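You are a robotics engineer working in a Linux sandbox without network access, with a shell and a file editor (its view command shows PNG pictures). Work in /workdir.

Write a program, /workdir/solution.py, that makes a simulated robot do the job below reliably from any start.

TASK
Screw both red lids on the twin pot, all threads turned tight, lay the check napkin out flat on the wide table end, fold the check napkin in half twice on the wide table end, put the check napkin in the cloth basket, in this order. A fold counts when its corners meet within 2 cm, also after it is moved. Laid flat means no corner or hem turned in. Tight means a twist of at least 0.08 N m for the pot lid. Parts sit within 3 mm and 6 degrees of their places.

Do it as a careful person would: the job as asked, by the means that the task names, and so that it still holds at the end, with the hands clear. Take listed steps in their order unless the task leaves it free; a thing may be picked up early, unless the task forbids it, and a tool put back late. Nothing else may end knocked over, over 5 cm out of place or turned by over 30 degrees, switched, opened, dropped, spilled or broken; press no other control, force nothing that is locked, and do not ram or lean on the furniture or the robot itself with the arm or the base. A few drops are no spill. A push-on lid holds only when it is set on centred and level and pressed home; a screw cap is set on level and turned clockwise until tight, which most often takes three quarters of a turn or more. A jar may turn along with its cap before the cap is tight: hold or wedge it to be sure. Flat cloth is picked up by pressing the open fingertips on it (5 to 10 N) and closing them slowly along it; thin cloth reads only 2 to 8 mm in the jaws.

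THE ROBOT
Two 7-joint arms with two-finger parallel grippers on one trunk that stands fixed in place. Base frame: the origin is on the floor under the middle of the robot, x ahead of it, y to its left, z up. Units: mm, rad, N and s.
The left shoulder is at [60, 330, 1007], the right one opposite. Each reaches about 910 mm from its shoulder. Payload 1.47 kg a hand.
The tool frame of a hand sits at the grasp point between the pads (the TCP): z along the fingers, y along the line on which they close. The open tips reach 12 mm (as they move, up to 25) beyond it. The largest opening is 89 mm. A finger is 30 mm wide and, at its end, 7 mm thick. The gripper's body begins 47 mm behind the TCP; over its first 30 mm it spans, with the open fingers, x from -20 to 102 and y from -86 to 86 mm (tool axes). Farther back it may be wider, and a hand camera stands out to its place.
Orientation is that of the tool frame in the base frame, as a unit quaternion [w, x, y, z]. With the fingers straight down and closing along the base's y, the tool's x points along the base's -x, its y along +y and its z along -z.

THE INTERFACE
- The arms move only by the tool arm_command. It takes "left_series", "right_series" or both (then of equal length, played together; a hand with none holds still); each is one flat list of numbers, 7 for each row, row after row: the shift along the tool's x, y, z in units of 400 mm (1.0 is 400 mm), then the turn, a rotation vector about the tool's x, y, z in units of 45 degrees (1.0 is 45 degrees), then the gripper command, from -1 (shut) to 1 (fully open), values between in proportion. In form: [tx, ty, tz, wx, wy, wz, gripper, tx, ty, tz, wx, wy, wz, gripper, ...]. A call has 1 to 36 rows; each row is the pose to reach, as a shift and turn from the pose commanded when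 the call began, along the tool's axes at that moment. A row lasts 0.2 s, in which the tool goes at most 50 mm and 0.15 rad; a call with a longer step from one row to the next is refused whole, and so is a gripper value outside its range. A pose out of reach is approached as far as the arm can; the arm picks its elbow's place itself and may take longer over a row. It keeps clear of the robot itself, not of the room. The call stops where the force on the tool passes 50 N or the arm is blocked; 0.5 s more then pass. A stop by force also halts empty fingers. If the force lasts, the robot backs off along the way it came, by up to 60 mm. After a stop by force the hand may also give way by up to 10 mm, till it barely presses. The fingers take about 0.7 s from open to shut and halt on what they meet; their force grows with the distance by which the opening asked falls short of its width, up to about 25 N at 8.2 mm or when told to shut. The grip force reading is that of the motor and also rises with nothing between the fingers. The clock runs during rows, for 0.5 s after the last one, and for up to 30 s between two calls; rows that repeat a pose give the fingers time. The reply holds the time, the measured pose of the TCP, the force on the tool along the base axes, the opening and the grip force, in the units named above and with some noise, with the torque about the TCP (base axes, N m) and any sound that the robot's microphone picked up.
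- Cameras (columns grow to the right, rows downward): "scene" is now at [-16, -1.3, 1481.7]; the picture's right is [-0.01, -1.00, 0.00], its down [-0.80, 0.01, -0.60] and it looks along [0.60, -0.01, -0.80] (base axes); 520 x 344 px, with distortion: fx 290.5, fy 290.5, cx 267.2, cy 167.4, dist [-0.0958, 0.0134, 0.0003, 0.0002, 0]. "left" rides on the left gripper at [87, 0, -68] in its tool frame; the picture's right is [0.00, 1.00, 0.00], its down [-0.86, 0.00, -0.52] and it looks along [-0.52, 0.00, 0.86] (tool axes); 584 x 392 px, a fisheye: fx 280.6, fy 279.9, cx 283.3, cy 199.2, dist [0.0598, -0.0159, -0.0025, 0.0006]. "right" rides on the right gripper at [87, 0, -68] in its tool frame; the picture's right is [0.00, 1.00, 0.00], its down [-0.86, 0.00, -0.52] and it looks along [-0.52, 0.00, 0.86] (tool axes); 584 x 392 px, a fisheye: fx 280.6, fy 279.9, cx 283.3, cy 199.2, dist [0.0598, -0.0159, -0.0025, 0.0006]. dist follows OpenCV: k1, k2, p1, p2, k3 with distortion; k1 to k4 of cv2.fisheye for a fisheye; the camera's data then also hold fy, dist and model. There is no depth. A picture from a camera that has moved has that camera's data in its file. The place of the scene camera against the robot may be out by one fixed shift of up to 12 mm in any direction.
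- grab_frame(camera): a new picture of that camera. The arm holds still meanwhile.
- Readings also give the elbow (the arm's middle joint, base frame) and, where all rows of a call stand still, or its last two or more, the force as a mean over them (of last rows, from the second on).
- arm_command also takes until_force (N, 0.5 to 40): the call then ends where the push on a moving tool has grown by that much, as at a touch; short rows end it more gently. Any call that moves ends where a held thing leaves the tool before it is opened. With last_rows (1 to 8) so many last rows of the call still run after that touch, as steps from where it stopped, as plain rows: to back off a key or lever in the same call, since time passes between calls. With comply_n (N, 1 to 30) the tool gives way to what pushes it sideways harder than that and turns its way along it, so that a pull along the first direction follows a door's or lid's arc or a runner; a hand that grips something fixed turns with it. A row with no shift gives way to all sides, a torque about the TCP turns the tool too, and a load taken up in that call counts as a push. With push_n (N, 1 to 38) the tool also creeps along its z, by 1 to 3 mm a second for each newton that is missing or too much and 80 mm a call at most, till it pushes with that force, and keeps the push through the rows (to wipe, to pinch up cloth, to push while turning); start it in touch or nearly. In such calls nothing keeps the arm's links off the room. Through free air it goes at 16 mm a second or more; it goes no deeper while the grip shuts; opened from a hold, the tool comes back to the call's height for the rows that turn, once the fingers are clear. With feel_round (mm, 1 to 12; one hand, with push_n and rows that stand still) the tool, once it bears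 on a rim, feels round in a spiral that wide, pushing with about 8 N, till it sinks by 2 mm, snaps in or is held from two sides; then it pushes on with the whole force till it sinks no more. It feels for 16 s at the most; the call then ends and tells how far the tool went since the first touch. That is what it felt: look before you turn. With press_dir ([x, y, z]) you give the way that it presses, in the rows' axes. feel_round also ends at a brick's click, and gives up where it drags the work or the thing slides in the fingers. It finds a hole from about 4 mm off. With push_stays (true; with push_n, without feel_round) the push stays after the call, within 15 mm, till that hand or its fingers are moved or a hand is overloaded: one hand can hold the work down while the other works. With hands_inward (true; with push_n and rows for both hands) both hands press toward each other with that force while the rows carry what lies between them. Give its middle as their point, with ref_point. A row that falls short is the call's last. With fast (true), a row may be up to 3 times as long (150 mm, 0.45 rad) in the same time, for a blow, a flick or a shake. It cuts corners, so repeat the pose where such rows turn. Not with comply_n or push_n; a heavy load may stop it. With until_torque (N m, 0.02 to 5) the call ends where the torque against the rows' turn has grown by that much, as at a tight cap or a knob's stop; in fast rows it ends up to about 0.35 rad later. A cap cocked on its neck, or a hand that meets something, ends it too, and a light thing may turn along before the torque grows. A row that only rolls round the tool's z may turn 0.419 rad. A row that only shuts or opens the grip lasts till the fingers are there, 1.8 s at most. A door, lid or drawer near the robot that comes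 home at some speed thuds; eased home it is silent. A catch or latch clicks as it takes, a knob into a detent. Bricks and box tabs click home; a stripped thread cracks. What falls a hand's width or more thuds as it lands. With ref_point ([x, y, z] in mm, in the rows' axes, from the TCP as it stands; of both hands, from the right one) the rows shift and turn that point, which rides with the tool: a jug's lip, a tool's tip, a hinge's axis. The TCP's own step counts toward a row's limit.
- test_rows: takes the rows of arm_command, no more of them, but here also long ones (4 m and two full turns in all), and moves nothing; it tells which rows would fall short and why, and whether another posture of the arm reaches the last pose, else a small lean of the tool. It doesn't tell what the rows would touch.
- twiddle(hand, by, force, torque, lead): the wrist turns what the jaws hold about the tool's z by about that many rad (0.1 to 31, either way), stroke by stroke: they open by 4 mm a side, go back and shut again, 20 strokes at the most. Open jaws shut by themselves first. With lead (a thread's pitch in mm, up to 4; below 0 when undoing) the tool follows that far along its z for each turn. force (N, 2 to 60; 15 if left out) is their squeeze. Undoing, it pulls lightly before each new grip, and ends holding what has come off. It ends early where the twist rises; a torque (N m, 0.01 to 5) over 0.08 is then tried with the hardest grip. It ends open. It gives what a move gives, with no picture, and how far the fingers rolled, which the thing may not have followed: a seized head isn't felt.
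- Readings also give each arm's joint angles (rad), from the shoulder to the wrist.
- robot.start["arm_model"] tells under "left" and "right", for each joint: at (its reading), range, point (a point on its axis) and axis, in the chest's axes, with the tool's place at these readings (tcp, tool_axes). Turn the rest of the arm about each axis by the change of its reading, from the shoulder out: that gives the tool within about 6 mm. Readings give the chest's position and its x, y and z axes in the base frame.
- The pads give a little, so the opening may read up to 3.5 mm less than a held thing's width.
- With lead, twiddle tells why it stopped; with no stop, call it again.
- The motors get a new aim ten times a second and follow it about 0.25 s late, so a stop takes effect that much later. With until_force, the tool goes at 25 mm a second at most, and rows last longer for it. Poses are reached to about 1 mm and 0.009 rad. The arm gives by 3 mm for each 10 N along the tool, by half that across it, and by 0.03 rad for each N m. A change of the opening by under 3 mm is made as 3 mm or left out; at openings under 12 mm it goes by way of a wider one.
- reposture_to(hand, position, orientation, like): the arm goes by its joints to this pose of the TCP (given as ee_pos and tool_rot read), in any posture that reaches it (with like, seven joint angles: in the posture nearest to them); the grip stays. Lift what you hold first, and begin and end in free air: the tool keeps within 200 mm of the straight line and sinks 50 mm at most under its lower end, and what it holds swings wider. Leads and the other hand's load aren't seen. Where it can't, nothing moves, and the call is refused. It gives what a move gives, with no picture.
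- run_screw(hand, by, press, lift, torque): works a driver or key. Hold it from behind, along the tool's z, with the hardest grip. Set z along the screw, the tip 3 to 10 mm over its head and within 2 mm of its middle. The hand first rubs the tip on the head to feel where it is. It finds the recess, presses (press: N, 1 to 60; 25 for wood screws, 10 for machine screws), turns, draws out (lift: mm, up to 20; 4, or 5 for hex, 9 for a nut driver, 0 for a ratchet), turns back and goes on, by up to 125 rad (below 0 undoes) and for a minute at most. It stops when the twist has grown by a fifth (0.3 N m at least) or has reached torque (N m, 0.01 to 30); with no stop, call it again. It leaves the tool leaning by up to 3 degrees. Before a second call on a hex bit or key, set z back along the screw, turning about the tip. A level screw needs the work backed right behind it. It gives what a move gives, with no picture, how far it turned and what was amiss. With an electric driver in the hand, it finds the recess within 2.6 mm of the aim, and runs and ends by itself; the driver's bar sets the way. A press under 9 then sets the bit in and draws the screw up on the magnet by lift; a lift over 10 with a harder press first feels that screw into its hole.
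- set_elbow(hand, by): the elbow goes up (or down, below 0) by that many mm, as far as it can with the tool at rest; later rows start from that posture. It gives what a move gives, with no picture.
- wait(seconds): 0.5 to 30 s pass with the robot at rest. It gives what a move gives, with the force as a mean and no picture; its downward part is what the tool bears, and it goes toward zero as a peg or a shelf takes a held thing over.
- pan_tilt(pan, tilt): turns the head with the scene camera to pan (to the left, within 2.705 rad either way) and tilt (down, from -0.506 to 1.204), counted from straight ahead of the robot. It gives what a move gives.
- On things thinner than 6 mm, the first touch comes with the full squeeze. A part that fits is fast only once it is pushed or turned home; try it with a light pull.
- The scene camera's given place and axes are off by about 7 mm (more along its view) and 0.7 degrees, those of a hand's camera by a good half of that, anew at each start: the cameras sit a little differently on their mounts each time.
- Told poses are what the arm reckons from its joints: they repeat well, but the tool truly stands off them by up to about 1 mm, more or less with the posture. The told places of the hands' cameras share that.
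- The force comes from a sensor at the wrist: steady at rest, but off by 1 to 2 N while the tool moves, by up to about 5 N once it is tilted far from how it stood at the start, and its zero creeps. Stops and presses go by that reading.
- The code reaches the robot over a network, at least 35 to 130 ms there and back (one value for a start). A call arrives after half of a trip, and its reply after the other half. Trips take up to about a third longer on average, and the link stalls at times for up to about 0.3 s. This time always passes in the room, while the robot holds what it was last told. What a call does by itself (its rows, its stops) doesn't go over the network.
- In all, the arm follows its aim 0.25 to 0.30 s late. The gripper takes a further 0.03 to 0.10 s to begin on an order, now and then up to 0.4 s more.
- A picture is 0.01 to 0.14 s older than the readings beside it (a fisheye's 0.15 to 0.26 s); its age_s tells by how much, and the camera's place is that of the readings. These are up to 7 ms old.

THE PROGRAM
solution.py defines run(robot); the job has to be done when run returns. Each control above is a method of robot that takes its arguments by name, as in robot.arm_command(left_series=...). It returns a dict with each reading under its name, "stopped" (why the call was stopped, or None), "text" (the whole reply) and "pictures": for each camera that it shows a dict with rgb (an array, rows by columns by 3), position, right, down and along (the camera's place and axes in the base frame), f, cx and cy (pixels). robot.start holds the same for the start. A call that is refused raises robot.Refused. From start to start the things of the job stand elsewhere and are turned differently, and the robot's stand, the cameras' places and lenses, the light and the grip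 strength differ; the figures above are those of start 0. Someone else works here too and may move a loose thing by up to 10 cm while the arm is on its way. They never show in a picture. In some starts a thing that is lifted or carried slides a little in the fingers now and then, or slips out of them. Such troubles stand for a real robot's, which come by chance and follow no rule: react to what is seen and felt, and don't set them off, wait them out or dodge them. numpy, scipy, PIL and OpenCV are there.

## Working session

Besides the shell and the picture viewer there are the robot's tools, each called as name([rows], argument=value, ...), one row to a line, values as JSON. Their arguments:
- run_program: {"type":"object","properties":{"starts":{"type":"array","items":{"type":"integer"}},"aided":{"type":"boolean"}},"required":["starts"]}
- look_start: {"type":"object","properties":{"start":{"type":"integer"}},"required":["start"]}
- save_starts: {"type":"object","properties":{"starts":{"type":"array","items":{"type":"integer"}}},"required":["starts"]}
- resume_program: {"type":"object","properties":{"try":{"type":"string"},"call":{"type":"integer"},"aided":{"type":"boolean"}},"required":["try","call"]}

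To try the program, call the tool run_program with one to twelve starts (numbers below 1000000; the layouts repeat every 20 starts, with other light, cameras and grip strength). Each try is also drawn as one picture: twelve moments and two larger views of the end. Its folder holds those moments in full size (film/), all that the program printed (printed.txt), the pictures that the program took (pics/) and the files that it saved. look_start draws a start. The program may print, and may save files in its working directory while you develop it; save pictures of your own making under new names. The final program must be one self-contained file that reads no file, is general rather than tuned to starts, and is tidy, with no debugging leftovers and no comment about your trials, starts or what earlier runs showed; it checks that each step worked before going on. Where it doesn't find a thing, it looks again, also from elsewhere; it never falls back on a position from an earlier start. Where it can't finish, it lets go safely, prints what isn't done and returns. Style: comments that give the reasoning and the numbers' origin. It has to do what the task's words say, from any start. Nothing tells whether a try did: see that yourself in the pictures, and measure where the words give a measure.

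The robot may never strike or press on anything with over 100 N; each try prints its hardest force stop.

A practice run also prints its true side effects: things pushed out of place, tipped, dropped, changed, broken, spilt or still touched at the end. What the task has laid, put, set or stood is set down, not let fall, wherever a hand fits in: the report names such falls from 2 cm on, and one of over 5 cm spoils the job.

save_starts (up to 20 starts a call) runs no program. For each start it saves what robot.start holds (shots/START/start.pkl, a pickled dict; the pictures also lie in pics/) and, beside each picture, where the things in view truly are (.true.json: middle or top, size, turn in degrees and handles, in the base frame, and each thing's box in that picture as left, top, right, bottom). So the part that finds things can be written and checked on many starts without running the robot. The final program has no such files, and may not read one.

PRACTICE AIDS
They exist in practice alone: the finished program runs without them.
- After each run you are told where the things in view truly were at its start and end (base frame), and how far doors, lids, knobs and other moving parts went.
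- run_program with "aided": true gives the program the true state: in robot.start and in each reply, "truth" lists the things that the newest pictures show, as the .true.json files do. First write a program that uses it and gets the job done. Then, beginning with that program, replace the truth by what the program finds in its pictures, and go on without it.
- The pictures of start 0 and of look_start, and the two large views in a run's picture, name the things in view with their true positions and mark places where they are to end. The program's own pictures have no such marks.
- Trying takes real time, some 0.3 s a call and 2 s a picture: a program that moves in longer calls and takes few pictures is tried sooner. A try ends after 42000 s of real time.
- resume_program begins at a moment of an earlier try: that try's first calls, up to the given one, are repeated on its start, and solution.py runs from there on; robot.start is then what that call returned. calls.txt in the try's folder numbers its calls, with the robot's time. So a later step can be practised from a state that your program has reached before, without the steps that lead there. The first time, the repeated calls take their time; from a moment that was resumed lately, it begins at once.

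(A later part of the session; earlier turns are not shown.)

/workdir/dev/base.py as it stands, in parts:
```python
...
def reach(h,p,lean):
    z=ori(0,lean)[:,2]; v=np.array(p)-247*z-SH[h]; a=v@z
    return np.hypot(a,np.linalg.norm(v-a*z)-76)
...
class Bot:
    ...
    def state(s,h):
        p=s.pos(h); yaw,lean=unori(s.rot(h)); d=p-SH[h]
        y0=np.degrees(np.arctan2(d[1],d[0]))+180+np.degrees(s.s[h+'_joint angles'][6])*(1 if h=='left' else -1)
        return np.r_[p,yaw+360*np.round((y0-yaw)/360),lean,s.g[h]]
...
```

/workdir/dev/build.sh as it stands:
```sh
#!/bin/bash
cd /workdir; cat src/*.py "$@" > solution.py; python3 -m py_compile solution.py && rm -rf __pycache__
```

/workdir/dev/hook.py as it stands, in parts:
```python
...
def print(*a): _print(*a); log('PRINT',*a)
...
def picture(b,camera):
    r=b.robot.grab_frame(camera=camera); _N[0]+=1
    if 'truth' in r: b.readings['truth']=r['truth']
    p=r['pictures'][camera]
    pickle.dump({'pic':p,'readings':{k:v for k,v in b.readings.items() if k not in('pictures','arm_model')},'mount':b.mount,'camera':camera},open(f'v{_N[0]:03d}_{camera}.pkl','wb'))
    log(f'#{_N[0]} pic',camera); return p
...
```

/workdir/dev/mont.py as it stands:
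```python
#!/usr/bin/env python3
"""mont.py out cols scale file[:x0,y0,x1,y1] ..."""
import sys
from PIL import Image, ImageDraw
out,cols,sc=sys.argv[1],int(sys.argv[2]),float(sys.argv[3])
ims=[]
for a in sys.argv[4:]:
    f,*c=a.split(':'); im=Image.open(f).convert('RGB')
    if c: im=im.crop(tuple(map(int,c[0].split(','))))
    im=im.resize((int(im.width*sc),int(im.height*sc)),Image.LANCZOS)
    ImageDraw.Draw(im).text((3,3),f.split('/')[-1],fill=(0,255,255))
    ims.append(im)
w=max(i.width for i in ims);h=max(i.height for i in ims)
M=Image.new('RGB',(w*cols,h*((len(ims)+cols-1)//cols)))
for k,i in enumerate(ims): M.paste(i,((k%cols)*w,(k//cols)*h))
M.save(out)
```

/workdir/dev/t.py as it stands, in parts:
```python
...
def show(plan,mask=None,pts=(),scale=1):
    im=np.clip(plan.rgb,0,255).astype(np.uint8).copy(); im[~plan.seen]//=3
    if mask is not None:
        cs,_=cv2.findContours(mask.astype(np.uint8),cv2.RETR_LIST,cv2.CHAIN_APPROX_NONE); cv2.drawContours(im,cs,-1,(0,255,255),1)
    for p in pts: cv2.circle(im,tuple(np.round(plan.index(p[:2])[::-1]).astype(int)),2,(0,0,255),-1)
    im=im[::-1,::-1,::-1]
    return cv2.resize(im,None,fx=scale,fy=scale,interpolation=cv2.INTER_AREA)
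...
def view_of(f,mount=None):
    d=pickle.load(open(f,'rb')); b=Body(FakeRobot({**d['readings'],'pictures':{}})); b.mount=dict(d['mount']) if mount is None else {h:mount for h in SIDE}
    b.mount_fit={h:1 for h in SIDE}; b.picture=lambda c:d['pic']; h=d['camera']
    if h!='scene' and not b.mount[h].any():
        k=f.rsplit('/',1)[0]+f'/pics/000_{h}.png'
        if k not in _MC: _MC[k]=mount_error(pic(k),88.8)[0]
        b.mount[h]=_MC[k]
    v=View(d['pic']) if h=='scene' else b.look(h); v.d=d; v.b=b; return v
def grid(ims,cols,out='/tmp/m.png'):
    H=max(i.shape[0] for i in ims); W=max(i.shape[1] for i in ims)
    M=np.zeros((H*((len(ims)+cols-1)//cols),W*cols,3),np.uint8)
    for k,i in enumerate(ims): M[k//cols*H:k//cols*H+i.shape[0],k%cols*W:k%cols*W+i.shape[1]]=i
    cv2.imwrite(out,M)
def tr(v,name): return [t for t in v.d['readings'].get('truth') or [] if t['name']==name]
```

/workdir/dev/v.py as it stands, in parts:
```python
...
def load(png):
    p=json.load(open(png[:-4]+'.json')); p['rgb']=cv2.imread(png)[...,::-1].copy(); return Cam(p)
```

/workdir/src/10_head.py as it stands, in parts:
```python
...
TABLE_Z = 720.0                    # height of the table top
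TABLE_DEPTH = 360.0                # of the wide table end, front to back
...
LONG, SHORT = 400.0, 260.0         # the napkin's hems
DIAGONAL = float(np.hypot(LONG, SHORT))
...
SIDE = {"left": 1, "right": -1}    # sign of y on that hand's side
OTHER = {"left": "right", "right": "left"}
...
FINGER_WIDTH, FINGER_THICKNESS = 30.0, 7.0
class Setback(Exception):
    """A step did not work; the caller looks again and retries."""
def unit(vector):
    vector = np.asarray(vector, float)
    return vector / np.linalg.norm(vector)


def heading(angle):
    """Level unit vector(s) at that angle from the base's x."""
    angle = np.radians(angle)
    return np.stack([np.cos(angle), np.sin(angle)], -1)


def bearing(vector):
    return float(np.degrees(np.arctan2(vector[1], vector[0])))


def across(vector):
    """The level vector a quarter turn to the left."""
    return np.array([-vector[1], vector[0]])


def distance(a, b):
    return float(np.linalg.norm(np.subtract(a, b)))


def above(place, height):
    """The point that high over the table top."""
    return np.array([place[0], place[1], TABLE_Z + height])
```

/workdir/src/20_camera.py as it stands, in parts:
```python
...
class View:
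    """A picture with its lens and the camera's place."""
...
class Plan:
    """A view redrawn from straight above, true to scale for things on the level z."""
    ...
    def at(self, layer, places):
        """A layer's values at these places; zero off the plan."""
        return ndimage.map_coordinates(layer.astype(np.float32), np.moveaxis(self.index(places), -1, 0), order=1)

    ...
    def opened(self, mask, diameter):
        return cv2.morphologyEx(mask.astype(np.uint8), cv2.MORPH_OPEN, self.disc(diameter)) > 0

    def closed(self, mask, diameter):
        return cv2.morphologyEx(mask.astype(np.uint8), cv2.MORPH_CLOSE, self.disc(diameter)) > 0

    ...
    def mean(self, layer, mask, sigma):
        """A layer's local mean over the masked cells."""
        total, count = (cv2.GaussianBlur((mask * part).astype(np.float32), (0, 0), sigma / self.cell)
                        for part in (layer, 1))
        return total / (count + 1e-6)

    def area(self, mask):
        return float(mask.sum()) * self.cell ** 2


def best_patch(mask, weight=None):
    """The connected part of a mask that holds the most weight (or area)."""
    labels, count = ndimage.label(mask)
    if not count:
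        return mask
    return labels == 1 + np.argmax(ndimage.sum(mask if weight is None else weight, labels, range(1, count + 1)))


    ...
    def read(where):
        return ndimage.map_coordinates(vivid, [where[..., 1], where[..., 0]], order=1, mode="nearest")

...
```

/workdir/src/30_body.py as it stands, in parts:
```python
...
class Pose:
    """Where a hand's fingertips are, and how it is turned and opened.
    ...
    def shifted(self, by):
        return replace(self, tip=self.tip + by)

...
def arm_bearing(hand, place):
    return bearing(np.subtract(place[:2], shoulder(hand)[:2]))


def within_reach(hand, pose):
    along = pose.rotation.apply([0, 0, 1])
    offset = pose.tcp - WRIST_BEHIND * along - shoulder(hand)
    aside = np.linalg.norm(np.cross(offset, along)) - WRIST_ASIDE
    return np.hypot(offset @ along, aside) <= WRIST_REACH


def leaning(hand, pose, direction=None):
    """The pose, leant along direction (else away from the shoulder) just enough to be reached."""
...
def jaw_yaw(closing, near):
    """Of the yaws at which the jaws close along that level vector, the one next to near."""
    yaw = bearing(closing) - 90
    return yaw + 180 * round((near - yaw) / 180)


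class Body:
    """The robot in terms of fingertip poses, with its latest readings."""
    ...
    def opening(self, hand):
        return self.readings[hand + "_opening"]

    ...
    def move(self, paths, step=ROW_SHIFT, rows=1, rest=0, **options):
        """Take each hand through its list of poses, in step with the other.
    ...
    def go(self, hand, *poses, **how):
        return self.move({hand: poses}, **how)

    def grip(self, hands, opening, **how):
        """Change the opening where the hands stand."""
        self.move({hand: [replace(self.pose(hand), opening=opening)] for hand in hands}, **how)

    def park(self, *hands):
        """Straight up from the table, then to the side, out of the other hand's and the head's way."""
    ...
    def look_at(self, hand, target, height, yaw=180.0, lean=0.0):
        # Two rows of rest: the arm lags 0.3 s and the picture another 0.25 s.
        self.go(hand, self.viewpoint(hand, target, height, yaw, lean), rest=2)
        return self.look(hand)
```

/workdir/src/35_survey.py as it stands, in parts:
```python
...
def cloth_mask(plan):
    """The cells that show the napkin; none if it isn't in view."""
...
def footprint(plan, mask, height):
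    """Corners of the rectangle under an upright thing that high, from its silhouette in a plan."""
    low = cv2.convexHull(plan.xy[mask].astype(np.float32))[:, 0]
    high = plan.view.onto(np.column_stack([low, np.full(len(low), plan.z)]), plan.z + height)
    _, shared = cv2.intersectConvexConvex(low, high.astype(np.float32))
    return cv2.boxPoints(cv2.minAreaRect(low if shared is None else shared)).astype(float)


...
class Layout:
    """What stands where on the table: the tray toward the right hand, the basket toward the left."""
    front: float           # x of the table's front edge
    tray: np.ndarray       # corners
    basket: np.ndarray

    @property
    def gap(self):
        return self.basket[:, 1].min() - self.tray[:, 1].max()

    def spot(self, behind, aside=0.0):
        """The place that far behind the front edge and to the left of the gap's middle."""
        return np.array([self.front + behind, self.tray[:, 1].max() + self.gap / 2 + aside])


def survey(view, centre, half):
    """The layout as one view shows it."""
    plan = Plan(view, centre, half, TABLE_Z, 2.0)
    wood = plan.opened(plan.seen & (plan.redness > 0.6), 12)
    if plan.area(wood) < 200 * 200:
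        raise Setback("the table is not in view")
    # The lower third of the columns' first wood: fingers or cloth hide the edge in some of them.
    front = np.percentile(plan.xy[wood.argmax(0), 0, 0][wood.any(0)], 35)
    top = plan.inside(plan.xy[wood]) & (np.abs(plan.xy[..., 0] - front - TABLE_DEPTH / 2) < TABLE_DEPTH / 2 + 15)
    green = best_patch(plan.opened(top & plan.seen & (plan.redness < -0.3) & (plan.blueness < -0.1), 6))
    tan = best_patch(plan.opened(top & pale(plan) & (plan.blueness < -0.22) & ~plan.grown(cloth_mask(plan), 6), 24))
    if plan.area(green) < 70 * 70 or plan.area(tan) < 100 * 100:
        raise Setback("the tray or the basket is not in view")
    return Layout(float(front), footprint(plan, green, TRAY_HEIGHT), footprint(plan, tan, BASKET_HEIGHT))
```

View /tmp/m.png

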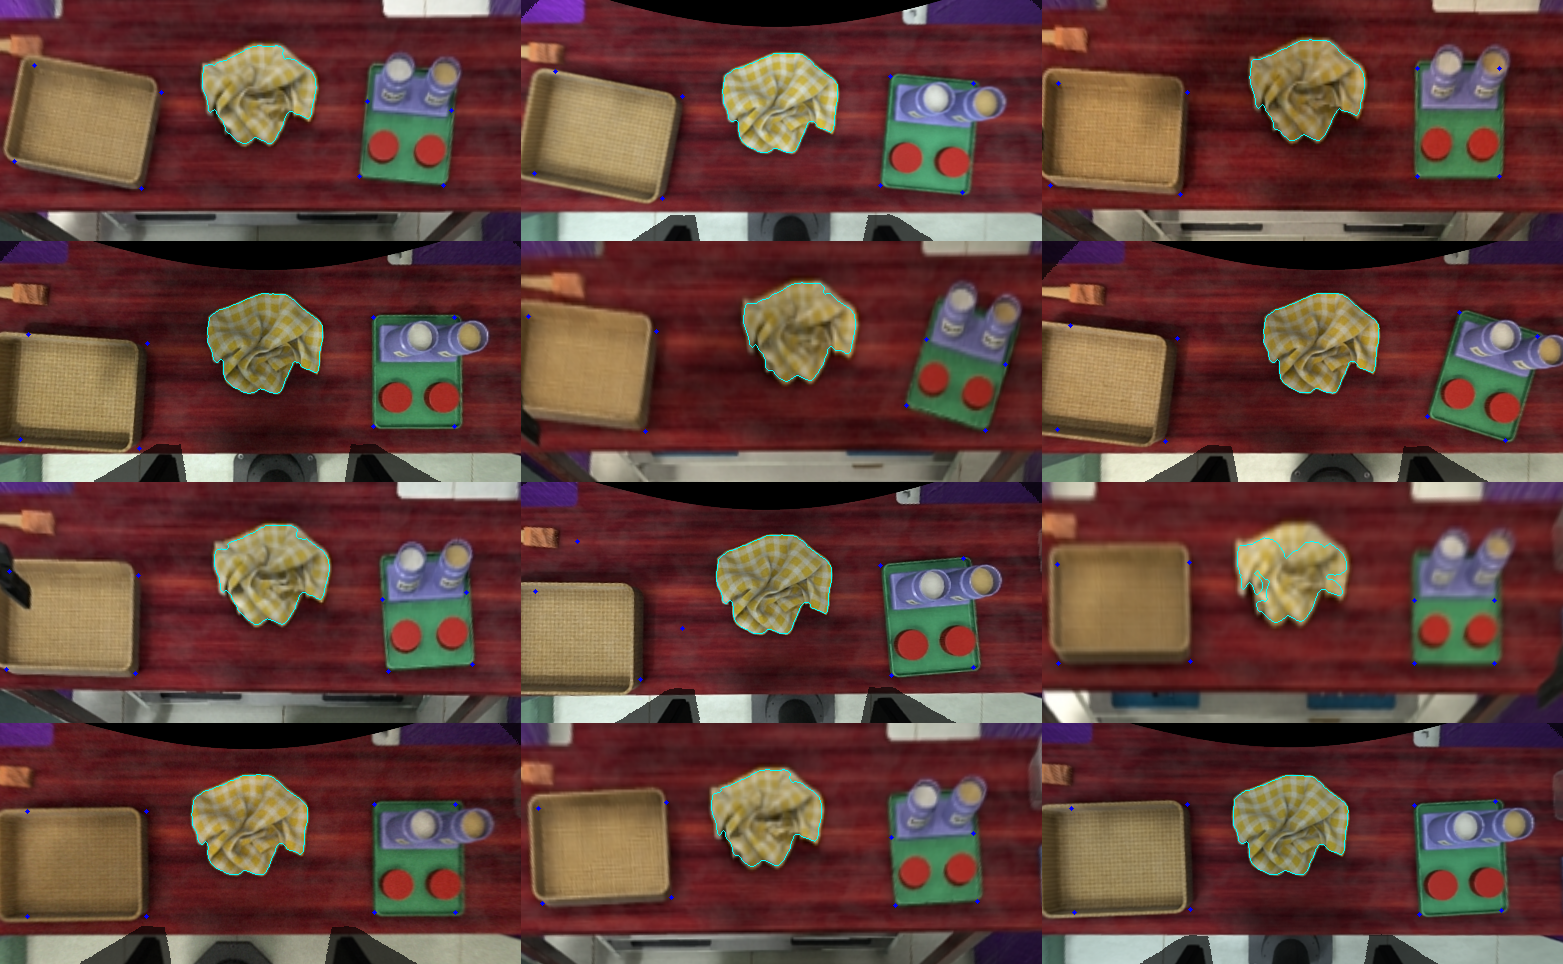

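```bash
cd /workdir && python3 - <<'E'
s=open('src/35_survey.py').read()
s=s.replace('''"""Corners of the rectangle under an upright thing that high, from its silhouette in a plan."""''','''"""The outline on the table of an upright thing that high, from its silhouette in a plan."""''')
s=s.replace("    return cv2.boxPoints(cv2.minAreaRect(low if shared is None else shared)).astype(float)","    return (low if shared is None else shared[:, 0]).astype(float)")
s=s.replace("    tray: np.ndarray       # corners","    tray: np.ndarray       # footprints")
s=s.replace("""    green = best_patch(plan.opened(top & plan.seen & (plan.redness < -0.3) & (plan.blueness < -0.1), 6))
""","""    green = plan.opened(top & plan.seen & (plan.redness < -0.3) & (plan.blueness < -0.1), 4)
    green &= best_patch(plan.closed(green, 90))    # the pot, 72 wide, splits the tray in two
""")
open('src/35_survey.py','w').write(s)
E
cat > src/50_napvision.py <<'E'


# ---------------------------------------------------------------- seeing the napkin

PINCH = 32.0    # opening before a pinch: it gathers a pleat half as high


class Napkin:
    """The napkin's outline as one view shows it."""

    def __init__(self, view, centre, half, height=2.0):
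        self.plan = Plan(view, centre, half, TABLE_Z + height)
        self.mask = cloth_mask(self.plan)
        self.area = self.plan.area(self.mask)
        if self.area < 50 * 50:
            raise Setback("the napkin is not in view")
        contour = max(cv2.findContours(self.mask.astype(np.uint8), cv2.RETR_EXTERNAL, cv2.CHAIN_APPROX_NONE)[0], key=len)
        self.outline = self.plan.xy[contour[:, 0, 1], contour[:, 0, 0]]
        self.middle = self.plan.xy[self.mask].mean(0)

    def extreme(self, direction):
        return self.outline[(self.outline @ direction).argmax()]

    def tips(self):
        """The outline's pointed places, sharpest first: a free corner has a quarter of cloth round it."""
        share = self.plan.at(self.plan.mean(self.mask | ~self.plan.seen, np.ones_like(self.mask), 7), self.outline)
        found = []
        for place in self.outline[np.argsort(share)]:
            if all(distance(place, other) > 45 for other in found):
                found.append(place)
        return found

    def corners(self):
        """Where the outline's four straight sides meet: near left, near right, far right, far left."""
        box = cv2.boxPoints(cv2.minAreaRect(self.outline.astype(np.float32))).astype(float)
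        box = box[np.argsort([-bearing(corner - box.mean(0)) % 360 for corner in box])][[2, 1, 0, 3]]
        lines = []
        for start, end, opposite in zip(box, np.roll(box, -1, 0), np.roll(box, -2, 0)):
            along = (self.outline - start) @ (end - start) / distance(start, end) ** 2
            inward = (self.outline - end) @ (opposite - end) / distance(opposite, end) ** 2
            side = self.outline[(np.abs(along - 0.5) < 0.42) & (inward < 0.4)]
            if len(side) < 20:
                return box
            line = cv2.fitLine(side.astype(np.float32), cv2.DIST_HUBER, 1.0, 0.01, 0.01).ravel()
            lines.append([*across(line[:2]), across(line[:2]) @ line[2:]])
        pairs = np.stack([np.roll(lines, 1, 0), lines], 1)
        return np.linalg.solve(pairs[..., :2], pairs[..., 2:])[..., 0]

    def gap_to(self, place):
        return float(np.linalg.norm(self.outline - place, axis=1).min())

    def pinch_near(self, hand, goal, closings, yaw_near):
        """The pinch nearest to goal, along one of these directions, with both fingertips wholly on cloth."""
        places = goal + np.moveaxis(np.mgrid[-70:71:2, -70:71:2], 0, -1).reshape(-1, 2)
        options = []
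        for closing in closings:
            pads = np.array([side * (PINCH / 2 + depth) * closing + width * across(closing) for side in (1, -1)
                             for depth in (0, FINGER_THICKNESS) for width in np.linspace(-0.5, 0.5, 5) * FINGER_WIDTH])
            fits = places[self.plan.at(self.mask, places[:, None] + pads).min(1) > 0.5]
            if len(fits):
                place = fits[np.linalg.norm(fits - goal, axis=1).argmin()]
                pose = pinch_pose(hand, place, closing, yaw_near)
                if pose:
                    # A leaning finger holds with its corner only: 3 degrees count as a millimetre.
                    options.append((distance(place, goal) + np.hypot(*pose.lean) / 3, pose))
        if not options:
            raise Setback("no place to pinch the napkin")
        return min(options, key=lambda option: option[0])[1]


def pinch_pose(hand, place, closing, yaw_near, opening=PINCH):
    """The hand on the table at that place, or None if out of reach.

    Both fingertips must touch, so the hand may lean only about the line on which they close."""
    outward = across(closing) * np.sign(across(closing) @ heading(arm_bearing(hand, place)))
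    for lean in range(0, 42, 2):
        height = FINGER_WIDTH / 2 * np.sin(np.radians(lean))
        pose = Pose(above(place, height), jaw_yaw(closing, yaw_near), lean * outward, opening)
        if within_reach(hand, pose):
            return pose
    return None
E
cat > src/60_spread.py <<'E'


# ---------------------------------------------------------------- spreading the napkin

AHEAD = np.array([1.0, 0.0])
ANY_WAY = heading(np.arange(0, 180, 15))
HELD = 0.7          # the jaws read 1.6 or more with cloth between them, and 0 without
NEAR_HEM = 25.0     # where the spread napkin begins, behind the table's front edge


def overview(body, layout, hand="right"):
    """The layout and the napkin, from high over the gap."""
    centre = layout.spot(TABLE_DEPTH / 2 - 15)
    view = body.look_at(hand, above(centre, 0), 420, lean=20)
    return survey(view, centre, (260, 520)), Napkin(view, centre, (250, 340))


def close_look(body, hand, place, yaw=180.0, height=230):
    """The napkin round that place, from straight above so that raised cloth isn't seen displaced."""
    return Napkin(body.look_at(hand, above(place, 0), height, yaw, lean=12), place, 170)


def check_held(body, *hands):
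    if any(body.opening(hand) < HELD for hand in hands):
        raise Setback("the napkin is not in the fingers")


def pinch(body, poses, force=6):
    """Press the open fingertips on the cloth and close them slowly along it."""
    body.move({hand: [leaning(hand, pose.shifted([0, 0, 75])), pose.shifted([0, 0, 22]), pose.shifted([0, 0, 5])]
               for hand, pose in poses.items()}, rows=2)
    body.move({hand: [body.pose(hand), replace(body.pose(hand), opening=0)] for hand in poses}, rows=5, push_n=force)
    check_held(body, *poses)


def carried(body, hand, place, height, yaw=None):
    """The hand with its fingertips there, upright or leaning ahead as far as reach demands."""
    pose = replace(body.pose(hand), tip=above(place, height), lean=(0.0, 0.0))
    return leaning(hand, pose if yaw is None else replace(pose, yaw=yaw), AHEAD)


def carry_both(body, layout, span, stations, yaws=None, **how):
    """Take both hands, span apart, through stations of (distance behind the front edge, height)."""
    body.move({hand: [carried(body, hand, layout.spot(behind, side * span / 2), height, (yaws or {}).get(hand))
                      for behind, height in stations] for hand, side in SIDE.items()}, **how)
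    check_held(body, *SIDE)


def hand_span(body):
    return distance(body.pose("left").tip, body.pose("right").tip)


def stretch(body, layout, behind, height, most):
    """Draw the hands apart till the cloth is taut; returns how far apart they then are."""
    carry_both(body, layout, most, [(behind, height)], step=5, until_force=1.5)
    return hand_span(body)


def let_go(body, *hands, away=(0.0, 0.0)):
    """Open just enough to free the pleat, and rise off it."""
    body.grip(hands, PINCH + 4)
    body.move({hand: [leaning(hand, body.pose(hand).shifted([*away, 60]))] for hand in hands}, step=25)


def trail(body, layout, holder):
    """Hang the napkin from one hand and lower it sideways, so that its lowest corner lies out free."""
    side = SIDE[holder]
    rise = leaning(holder, body.pose(holder).shifted([0, 0, 120]))
    hanging = leaning(holder, Pose(above(layout.spot(95, -130 * side), DIAGONAL + 15), rise.yaw))
    body.go(holder, rise, hanging, rest=2)
    body.go(holder, leaning(holder, Pose(above(layout.spot(95, 200 * side), 250), rise.yaw)), step=30)
    check_held(body, holder)


def take_diagonal(body, layout, napkin, attempt):
    """End with two opposite corners in the hands; returns the hand that has held its corner longest."""
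    tips = napkin.tips()
    tip = tips[attempt % len(tips)]
    holder = "left" if tip[1] > layout.spot(0)[1] else "right"
    body.park(OTHER[holder])
    napkin = close_look(body, holder, tip)
    tip = min(napkin.tips()[:4], key=lambda place: distance(place, tip))
    pinch(body, {holder: napkin.pinch_near(holder, tip, ANY_WAY, 180 + arm_bearing(holder, tip))})
    # What hangs lowest is always a corner, and from a corner it is the opposite one.
    for _ in range(3):
        free = OTHER[holder]
        trail(body, layout, holder)
        napkin = close_look(body, free, layout.spot(95, 110 * SIDE[free]))
        tip = napkin.extreme([0, SIDE[free]])
        pinch(body, {free: napkin.pinch_near(free, tip, ANY_WAY, 180 + arm_bearing(free, tip))})
        carry_both(body, layout, hand_span(body), [(200, 270)], step=35)
        span = stretch(body, layout, 200, 270, DIAGONAL)
        # The pinches lie up to 40 mm in from the corners; along a hem the span would be under LONG - 30.
        if span > DIAGONAL - 90:
            return holder
        body.grip([holder], PINCH)
        body.park(holder)
        holder = free
    raise Setback("found no two opposite corners")


def take_long_hem(body, layout, holder):
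    """From the stretched diagonal to the two ends of a long hem."""
    free = OTHER[holder]
    # Drawn toward the robot, the two hanging corners stay behind on the table, side by side.
    carry_both(body, layout, hand_span(body) - 12, [(-10, 80)], step=28)
    body.go(free, carried(body, free, layout.spot(10, 160 * SIDE[free]), 20), step=28)
    let_go(body, free)
    napkin = close_look(body, free, layout.spot(140, 80 * SIDE[free]))
    # The corner on the free hand's side is a long hem away from the holder.
    tip = napkin.extreme(heading(28 * SIDE[free]))
    hem = unit(tip - body.pose(holder).tip[:2])
    closings = heading(bearing(across(hem)) + np.array([0, -15, 15, 90, 75, 105]))
    pose = napkin.pinch_near(free, tip, closings, 180 + 50 * SIDE[free])
    pinch(body, {free: pose})
    # The hand turns as the hem does, so that the cloth isn't twisted.
    yaws = {free: pose.yaw + 90 * SIDE[free] - bearing(hem)}
    carry_both(body, layout, min(hand_span(body), 320), [(50, 160), (0, SHORT + 25)], yaws, step=35)
    if stretch(body, layout, 0, SHORT + 25, LONG + 10) < LONG - 90:
        raise Setback("the hands don't hold a long hem")


def lay_ahead(body, layout):
    """Draw the hanging napkin over the table's front edge, which smooths it, and set its hem down."""
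    far = NEAR_HEM + SHORT - 15
    carry_both(body, layout, hand_span(body) - 8, [(-25, 225), (far - 35, 40), (far, 8)], step=22)
    let_go(body, *SIDE, away=(15, 0))
E
cat > dev/n1.py <<'E'
def start(robot):
    b=Body(robot); b.stage='nap'
    if robot.start['clock']<0.1:
        b.park('left','right'); robot.pan_tilt(pan=0,tilt=0.92); _N[0]+=1
        L=survey(View(b.picture('scene')),(620,0),(380,850))
    else:
        st=pickle.load(open('/workdir/dev/state.pkl','rb')); L=Layout(*st['L']); b.mount=st['mount']; b.mount_fit={h:1 for h in SIDE}
    return b,L
def keep(b,L): pickle.dump({'L':(L.front,L.tray,L.basket),'mount':b.mount},open('state.pkl','wb'))
def run(robot):
    b,L=start(robot)
    L,n=overview(b,L); keep(b,L); print('gap',L.gap,L.spot(0))
    try:
        h=take_diagonal(b,L,n,0); print('diag',hand_span(b))
        take_long_hem(b,L,h); print('hem',hand_span(b))
        lay_ahead(b,L)
    except Setback as e: print('setback',e); b.grip(SIDE,40)
    b.park('left','right')
    L,n=overview(b,L); c=n.corners(); print(c.round().tolist(),[round(n.gap_to(q)) for q in c],n.area/LONG/SHORT)
    print(_time.time()-_T0)
E
dev/build.sh dev/hook.py dev/n1.py; cat > /tmp/a.py <<'E'
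exec(open('/workdir/dev/t.py').read())
ims=[]
for st in (2,5,9,16,21,33):
    v=view_of(f'runs/012_start{st}/v003_scene.pkl'); L=survey(v,(620,0),(380,850))
    v=view_of(f'runs/012_start{st}/v015_right.pkl'); L=survey(v,L.spot(180),(260,520)); t=time.time(); n=Napkin(v,L.spot(165),(250,340)); tips=n.tips(); p=n.pinch_near('right',tips[0],ANY_WAY,200)
    print(L.gap,p,time.time()-t)
    ims.append(show(n.plan,n.mask,[*tips[:1],p.tip,*n.corners()[:2]],0.6))
grid(ims,3)
E
python3 /tmp/a.py
```

```text
408.0 Pose(tip=array([514., -24., 720.]), yaw=150.0, lean=array([ 0., -0.]), opening=32.0) 0.1663362979888916
456.0 Pose(tip=array([563., -23., 720.]), yaw=150.0, lean=array([ 0., -0.]), opening=32.0) 0.1644752025604248
512.0 Pose(tip=array([668., -32., 720.]), yaw=255.0, lean=array([0., 0.]), opening=32.0) 0.15652108192443848
484.0 Pose(tip=array([519.,  17., 720.]), yaw=255.0, lean=array([0., 0.]), opening=32.0) 0.16006207466125488
452.0 Pose(tip=array([ 714., -173.,  720.]), yaw=150.0, lean=array([ 0., -0.]), opening=32.0) 0.14571928977966309
452.0 Pose(tip=array([515., -72., 720.]), yaw=150.0, lean=array([ 0., -0.]), opening=32.0) 0.2281327247619629
```

View /tmp/m.png

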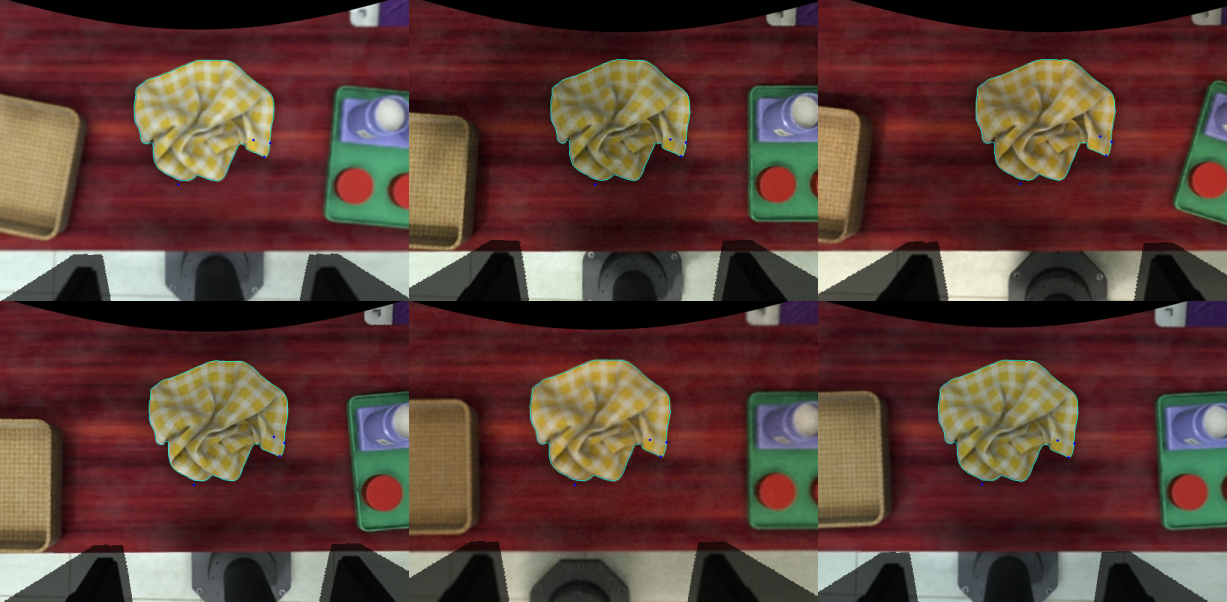

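run_program(starts=[5,9], aided=true)

```text
start 5: the program crashed; ended at 66 s after 28 calls; force stops 0; side effects: cover cloth on the floor; picture: runs/013_start5/film.png
truly, at the start (base frame, mm): twin pot middle [594.0, -239.0, 759.0], turned -90.0 degrees; pot lid middle [489.0, -194.0, 731.0], turned -90.0 degrees; pot lid middle [489.0, -284.0, 731.0], turned -90.0 degrees; check napkin middle [581.0, 70.0, 739.0], its own corners [[518.0, 124.0, 724.0], [560.0, -10.0, 731.0], [533.0, -41.0, 738.0], [625.0, 144.0, 721.0]], 30% lying open; wide table end top [565.0, 50.0, 720.0], turned 90.0 degrees; cloth basket top [500.0, 425.0, 724.0], turned -94.0 degrees; cloth basket middle [500.0, 425.0, 737.0], turned -94.0 degrees; pot tray middle [539.0, -239.0, 726.0], turned -90.0 degrees
truly, at the end (base frame, mm): twin pot middle [594.0, -239.0, 759.0], turned -90.0 degrees; pot lid middle [489.0, -194.0, 731.0], turned -90.0 degrees; pot lid middle [489.0, -284.0, 731.0], turned -90.0 degrees; check napkin middle [327.0, -116.0, 15.0], its own corners [[442.0, -20.0, 3.0], [291.0, -220.0, 1.0], [194.0, -171.0, 1.0], [299.0, -170.0, 1.0]], 26% lying open; wide table end top [565.0, 50.0, 720.0], turned 90.0 degrees; cloth basket top [500.0, 425.0, 724.0], turned -94.0 degrees; cloth basket middle [500.0, 425.0, 737.0], turned -94.0 degrees
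gap 456.0 [379.  72.]
diag 446.90976957715947
setback the napkin is not in view
Traceback (most recent call last):
  File "solution.py", line 865, in run
    L,n=overview(b,L); c=n.corners(); print(c.round().tolist(),[round(n.gap_to(q)) for q in c],n.area/LONG/SHORT)
        ~~~~~~~~^^^^^
  File "solution.py", line 694, in overview
    return survey(view, centre, (260, 520)), Napkin(view, centre, (250, 340))
                                             ~~~~~~^^^^^^^^^^^^^^^^^^^^^^^^^^
  File "solution.py", line 614, in __init__
    raise Setback("the napkin is not in view")
<run_path>.Setback: the napkin is not in view

start 9: the program crashed; ended at 66 s after 28 calls; force stops 0; side effects: cover cloth on the floor; picture: runs/013_start9/film.png
truly, at the start (base frame, mm): twin pot middle [683.0, -279.0, 759.0], turned -107.0 degrees; pot lid middle [595.0, -206.0, 731.0], turned -107.0 degrees; pot lid middle [569.0, -292.0, 731.0], turned -107.0 degrees; check napkin middle [681.0, 71.0, 739.0], its own corners [[618.0, 124.0, 724.0], [660.0, -10.0, 731.0], [633.0, -40.0, 738.0], [725.0, 144.0, 721.0]], 30% lying open; wide table end top [665.0, 50.0, 720.0], turned 90.0 degrees; cloth basket top [616.0, 481.0, 724.0], turned -97.0 degrees; dish cloth middle [581.0, -551.0, 723.0], its own corners [[644.0, -607.0, 721.0], [645.0, -600.0, 723.0], [642.0, -600.0, 724.0], [639.0, -605.0, 725.0]], 27% lying open; food container middle [760.0, -540.0, 746.0], turned 94.0 degrees
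truly, at the end (base frame, mm): twin pot middle [683.0, -279.0, 759.0], turned -107.0 degrees; pot lid middle [595.0, -206.0, 731.0], turned -107.0 degrees; pot lid middle [569.0, -292.0, 731.0], turned -107.0 degrees; check napkin middle [429.0, -96.0, 20.0], its own corners [[450.0, -43.0, 0.0], [369.0, -111.0, 1.0], [282.0, -117.0, 1.0], [478.0, -139.0, 3.0]], 19% lying open; wide table end top [665.0, 50.0, 720.0], turned 90.0 degrees; cloth basket top [616.0, 481.0, 724.0], turned -97.0 degrees; cloth basket middle [616.0, 481.0, 737.0], turned -97.0 degrees
gap 510.0 [479.  96.]
diag 427.16000431947714
setback the napkin is not in view
Traceback (most recent call last):
  File "solution.py", line 865, in run
    L,n=overview(b,L); c=n.corners(); print(c.round().tolist(),[round(n.gap_to(q)) for q in c],n.area/LONG/SHORT)
        ~~~~~~~~^^^^^
  File "solution.py", line 694, in overview
    return survey(view, centre, (260, 520)), Napkin(view, centre, (250, 340))
                                             ~~~~~~^^^^^^^^^^^^^^^^^^^^^^^^^^
  File "solution.py", line 614, in __init__
    raise Setback("the napkin is not in view")
<run_path>.Setback: the napkin is not in view
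```

```bash
cd /workdir && cat runs/013_start5/log.txt | cut -c1-330
```

```text
#1 t=7.2 L[330,440,240] y180 l[0,0] e0.4 op88.8 F[0.1,0.3,-0.1] tz0.01 R[330,-439,240] y180 l[0,0] e0.8 op88.8 F[0.1,0.0,-0.1] tz0.01      | [[518,124,724],[560,-10,731],[533,-41,738],[625,144,721]] top788 o0.3
#3 pic scene
#4 t=12.2 R[496,62,302] y180 l[20,0] e1.2 op88.8 F[0.1,-0.4,0.0] tz0.02      | [[518,124,724],[560,-10,731],[533,-41,738],[625,144,721]] top788 o0.3
#5 pic right
PRINT gap 456.0 [379.  72.]
#6 t=13.6 L[330,440,240] y180 l[0,0] e0.2 op88.8 F[0.4,0.2,-0.1] tz0.0      | [[518,124,724],[560,-10,731],[533,-41,738],[625,144,721]] top788 o0.3
#7 t=15.6 R[497,-41,121] y180 l[12,0] e0.7 op88.8 F[0.2,-0.2,0.0] tz0.02      | [[518,124,724],[560,-10,731],[533,-41,738],[625,144,721]] top788 o0.3
#8 pic right
#9 t=19.8 R[562,-30,5] y255 l[0,0] e0.9 op31.7 F[0.4,-0.2,-0.1] tz0.02      | [[518,124,724],[560,-8,727],[534,-42,721],[625,144,721]] top788 o0.3
#10 t=28.1 R[563,-29,2] y255 l[0,0] e3.5 op5.3 F[-0.8,-0.5,6.7] tz0.02  {'push_n': 6}    | [[518,123,724],[561,1,721],[550,-44,720],[625,144,721]] top787 o0.29
#11 t=31.7 R[472,203,487] y255 l[18,23] e5.4 op1.9 F[0.1,-0.2,-0.3] tz0.03      | [[508,219,773],[434,184,1013],[463,198,1191],[512,201,851]] top1228 o0.08
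#12 t=35.1 R[474,-129,250] y255 l[0,0] e0.6 op1.9 F[0.1,-0.1,-0.2] tz-0.01      | [[514,143,721],[455,-118,759],[463,-139,959],[518,28,720]] top982 o0.21
#13 t=37.5 L[437,182,120] y180 l[12,0] e1.3 op88.8 F[0.5,0.3,-0.2] tz-0.01      | [[514,143,721],[450,-119,759],[463,-138,959],[518,28,720]] top982 o0.21
#14 pic left
#15 t=40.4 L[509,113,6] y210 l[0,0] e0.8 op32.4 F[0.5,0.2,0.2] tz0.0      | [[514,143,721],[450,-119,759],[463,-138,959],[518,28,720]] top982 o0.21
#16 t=43.4 L[510,113,1] y210 l[0,0] e4.9 op1.9 F[-0.7,0.4,7.5] tz0.0  {'push_n': 6}    | [[525,129,720],[450,-119,759],[462,-138,959],[519,29,720]] top982 o0.2
#17 t=45.8 L[578,247,266] y210 l[0,0] e4.5 op1.9 F[0.5,-0.1,-0.2] tz0.0 R[579,-103,269] y255 l[0,0] e1.0 op1.9 F[0.0,-0.4,-0.3] tz0.01      | [[593,260,980],[557,10,802],[568,-113,978],[564,175,785]] top1002 o0.22
#18 t=48.8 L[579,296,269] y210 l[0,0] e14.9 op1.9 F[0.7,-1.0,-0.1] tz0.02 R[579,-151,270] y255 l[0,0] e15.3 op1.9 F[0.3,1.3,-0.3] tz0.0  {'until_force': 1.5} stopped in row 12 (right hand): the force on the tool changed by as much as was asked; the commanded   | [[594,308,983],[548,3,834],[566,-159,987],[556,157,815]] top1003 o0
PRINT diag 446.90976957715947
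#19 t=51.6 L[370,290,79] y210 l[0,0] e1.4 op1.9 F[0.6,-0.7,-0.1] tz0.01 R[369,-146,79] y255 l[0,0] e0.9 op1.9 F[0.1,0.5,0.0] tz0.01      | [[386,303,793],[431,0,721],[355,-154,795],[458,159,721]] top811 o0.28
#20 t=53.1 L[389,232,20] y210 l[0,0] e0.4 op1.9 F[0.2,0.4,0.0] tz0.0      | [[404,245,734],[426,-13,721],[357,-155,789],[434,141,721]] top811 o0.23
#21 t=54.1 L[389,232,20] y210 l[0,0] e0.4 op36.0 F[0.5,0.1,-0.1] tz0.0      | [[411,-332,404],[402,-226,639],[358,-155,788],[358,-410,590]] top811 o0.18
#22 t=55.3 L[389,232,81] y210 l[0,0] e1.1 op36.0 F[0.5,0.2,0.1] tz0.0      | [[357,-138,352],[365,-206,608],[358,-155,788],[359,-248,455]] top811 o0.09
#23 t=57.5 L[482,152,120] y180 l[12,0] e1.1 op88.8 F[0.3,-0.2,-0.2] tz0.0      | [[367,-58,355],[364,-183,600],[358,-155,788],[335,-175,437]] top811 o0.09
#24 pic left
PRINT setback the napkin is not in view
#25 t=58.9 L[482,152,120] y180 l[12,0] e0.2 op40.1 F[0.3,-0.1,-0.2] tz0.0 R[370,-146,79] y255 l[0,0] e0.1 op40.1 F[0.1,0.0,0.0] tz0.0      | [[442,-20,3],[291,-220,1],[194,-171,1],[299,-170,1]] top53 o0.26
#26 t=62.2 L[330,441,238] y180 l[0,0] e2.2 op88.8 F[0.5,-0.3,0.0] tz0.0 R[329,-441,239] y180 l[0,0] e2.1 op88.8 F[-0.1,-0.1,0.0] tz0.01      | [[442,-20,3],[291,-220,1],[194,-171,1],[299,-170,1]] top53 o0.26
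#27 t=65.8 R[488,73,302] y180 l[20,0] e1.6 op88.8 F[0.2,0.0,-0.1] tz0.0      | [[442,-20,3],[291,-220,1],[194,-171,1],[299,-170,1]] top53 o0.26
#28 pic right
```

View /workdir/runs/013_start5/film.png

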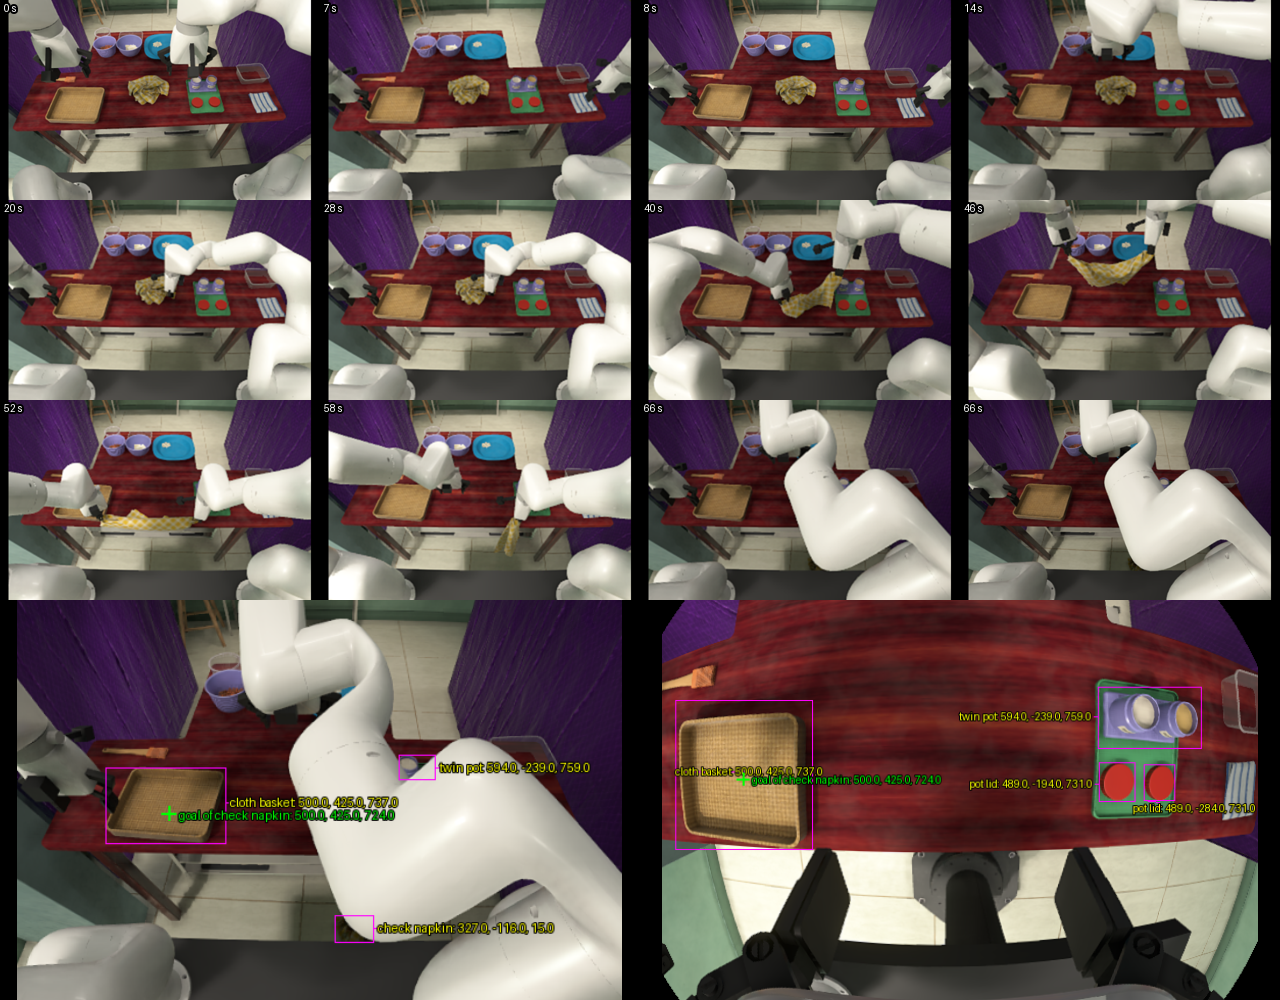

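```bash
cd /workdir && grep -E "^#(1[0-9]) " runs/013_start9/log.txt | cut -c1-300; grep NAP runs/006_start0/printed.txt; cat > /tmp/a.py <<'E'
exec(open('/workdir/dev/t.py').read())
ims=[]
for st in (5,9):
    v=view_of(f'runs/013_start{st}/v014_left.pkl'); t=tr(v,'check napkin')[0]; c=np.array(t['own_corners'])
    n=Napkin(v,c[3],200); ims.append(show(n.plan,n.mask,c,1.2)); ims.append(v.rgb[...,::-1])
    for f in sorted(glob.glob(f'runs/013_start{st}/v*.pkl')):
        r=pickle.load(open(f,'rb'))['readings']; print(f[-14:],[(r[h+'_joint angles'],r[h+'_elbow']) for h in SIDE])
grid(ims,2)
E
python3 /tmp/a.py; ls runs/013_start9/film; python3 dev/mont.py /tmp/m2.png 3 1 runs/006_start0/pics/040_scene.png runs/013_start5/film/*4[0-9]*.* runs/013_start9/film/*4[0-9]*.* runs/013_start9/film/*5[0-2]*.*
```

```text
#10 t=23.8 R[666,-29,2] y255 l[0,1] e3.9 op2.0 F[-1.5,-0.4,6.7] tz0.02  {'push_n': 6}    | [[618,124,724],[663,-2,721],[651,-43,721],[725,144,721]] top788 o0.28
#11 t=27.6 R[574,227,486] y255 l[30,32] e6.0 op2.0 F[0.4,-0.2,-0.2] tz0.06      | [[604,230,786],[548,195,1013],[568,223,1189],[608,205,868]] top1229 o0.09
#12 t=31.1 R[572,-104,251] y255 l[0,0] e2.5 op2.0 F[0.3,0.1,-0.1] tz-0.02      | [[607,115,722],[531,-73,760],[560,-116,961],[587,29,720]] top983 o0.23
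#13 t=33.7 L[538,206,122] y180 l[12,0] e1.8 op88.7 F[0.0,-0.3,-0.3] tz0.01      | [[607,115,722],[529,-73,761],[560,-116,961],[587,29,720]] top983 o0.23
#14 pic left
#15 t=38.4 L[590,127,5] y90 l[0,0] e0.7 op32.3 F[-0.1,0.4,-0.1] tz0.0      | [[607,125,720],[528,-72,761],[560,-116,961],[587,29,720]] top983 o0.23
#16 t=42.0 L[593,126,2] y90 l[1,0] e4.9 op2.0 F[1.1,1.4,6.5] tz-0.01  {'push_n': 6}    | [[594,125,720],[531,-72,760],[560,-116,961],[587,29,720]] top983 o0.21
#17 t=44.4 L[678,265,265] y90 l[0,0] e4.9 op2.0 F[0.8,0.0,-0.8] tz0.0 R[679,-74,270] y255 l[6,0] e0.4 op2.0 F[0.5,0.4,0.4] tz-0.02      | [[677,291,945],[653,82,836],[669,-86,979],[706,216,796]] top1002 o0.18
#18 t=47.1 L[679,309,268] y90 l[0,0] e25.7 op2.0 F[0.1,-1.5,-0.5] tz0.0 R[679,-118,270] y255 l[3,0] e24.3 op2.0 F[0.3,1.3,-0.1] tz0.0  {'until_force': 1.5} stopped in row 11 (left hand): the force on the tool changed by as much as was asked; the commanded    | [[667,328,957],[656,74,867],[666,-130,9
#19 t=49.9 L[470,303,79] y90 l[1,0] e1.5 op2.0 F[0.4,-0.2,-0.5] tz0.0 R[469,-113,79] y255 l[0,0] e1.4 op2.0 F[0.8,0.3,0.1] tz-0.01      | [[459,325,765],[501,78,720],[456,-124,791],[559,203,721]] top812 o0.22
   NAP [[625, 233, 999], [635, -75, 773], [622, -177, 1009], [627, 107, 784]] top 1009.0 open 0.23 c [638.0, 15.0, 904.0]
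   NAP [[626, 266, 1000], [630, -58, 804], [622, -210, 1008], [629, 96, 804]] top 1008.0 open 0.11 c [640.0, 17.0, 939.0]
   NAP [[406, 260, 808], [537, -66, 721], [403, -204, 818], [550, 102, 721]] top 818.0 open 0.37 c [443.0, 17.0, 755.0]
v003_scene.pkl [([-0.01, -0.675, -0.307, 2.548, -0.202, 1.251, -0.188], [-84.1, 343.8, 1267.0]), ([-0.182, -0.649, -0.169, 2.55, -0.106, 1.236, -0.283], [-76.1, -314.1, 1271.9])]
v005_right.pkl [([-0.01, -0.677, -0.307, 2.548, -0.204, 1.253, -0.19], [-85.0, 344.0, 1267.0]), ([0.155, 0.209, 0.752, 1.7, -0.463, 1.1, 1.056], [150.9, -279.0, 1286.0])]
v008_right.pkl [([-0.01, -0.674, -0.311, 2.545, -0.197, 1.253, -0.188], [-84.2, 345.0, 1266.8]), ([0.005, 0.239, 0.635, 2.159, -0.436, 0.66, 0.946], [170.1, -298.1, 1282.1])]
/v014_left.pkl [([0.216, -0.183, 0.194, 2.625, -0.101, 0.506, 0.494], [54.9, 320.9, 1303.9]), ([-0.499, -0.084, 0.927, 2.016, 0.068, 1.175, -0.908], [86.1, -296.0, 1302.1])]
/v024_left.pkl [([0.155, -0.007, 0.269, 2.433, -0.154, 0.534, 0.552], [105.8, 308.9, 1299.8]), ([-0.469, -0.199, 1.035, 2.618, 0.279, 0.644, -0.979], [51.9, -275.0, 1300.0])]
v028_right.pkl [([-0.105, -0.654, -0.239, 2.55, -0.148, 1.237, -0.251], [-77.9, 327.9, 1270.0]), ([-1.145, -0.81, 1.529, 1.663, 0.684, 1.208, 0.354], [20.8, -116.9, 1211.0])]
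v003_scene.pkl [([-0.26, -0.641, -0.106, 2.548, -0.065, 1.236, -0.326], [-70.2, 301.0, 1272.9]), ([-0.173, -0.658, -0.175, 2.557, -0.115, 1.234, -0.279], [-78.1, -314.9, 1270.1])]
v005_right.pkl [([-0.262, -0.642, -0.105, 2.548, -0.065, 1.236, -0.321], [-70.2, 301.0, 1272.9]), ([0.37, 0.471, 0.553, 1.332, -0.536, 1.199, 0.998], [211.1, -241.9, 1248.1])]
v008_right.pkl [([-0.26, -0.644, -0.101, 2.553, -0.072, 1.23, -0.323], [-71.1, 300.9, 1273.2]), ([0.066, 0.497, 0.522, 1.791, -0.497, 0.791, 0.848], [237.9, -291.8, 1243.0])]
/v014_left.pkl [([-0.037, 0.091, 0.309, 2.314, -0.161, 0.545, 0.4], [137.0, 316.9, 1294.2]), ([-0.307, 0.424, 0.902, 1.574, -0.342, 1.314, -0.667], [216.1, -336.0, 1261.1])]
/v024_left.pkl [([-0.017, 0.248, 0.328, 2.115, -0.236, 0.606, 0.476], [180.0, 314.9, 1279.1]), ([-0.391, 0.309, 0.895, 2.239, -0.363, 0.74, -0.553], [187.0, -338.0, 1276.0])]
v028_right.pkl [([-0.332, -0.642, -0.042, 2.552, -0.03, 1.229, -0.353], [-66.8, 289.0, 1273.1]), ([-1.684, -0.82, 1.918, 1.21, 0.621, 1.264, 0.408], [134.8, -111.0, 1194.0])]
00_0s.png
01_7s.png
02_9s.png
03_15s.png
04_21s.png
05_28s.png
06_42s.png
07_47s.png
08_53s.png
09_58s.png
10_66s.png
11_66s.pngTraceback (most recent call last):
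  File "/workdir/dev/mont.py", line 8, in <module>
    f,*c=a.split(':'); im=Image.open(f).convert('RGB')
                          ~~~~~~~~~~^^^
    fp = builtins.open(filename, "rb")
FileNotFoundError: [Errno 2] No such file or directory: 'runs/013_start9/film/*5[0-2]*.*'
```

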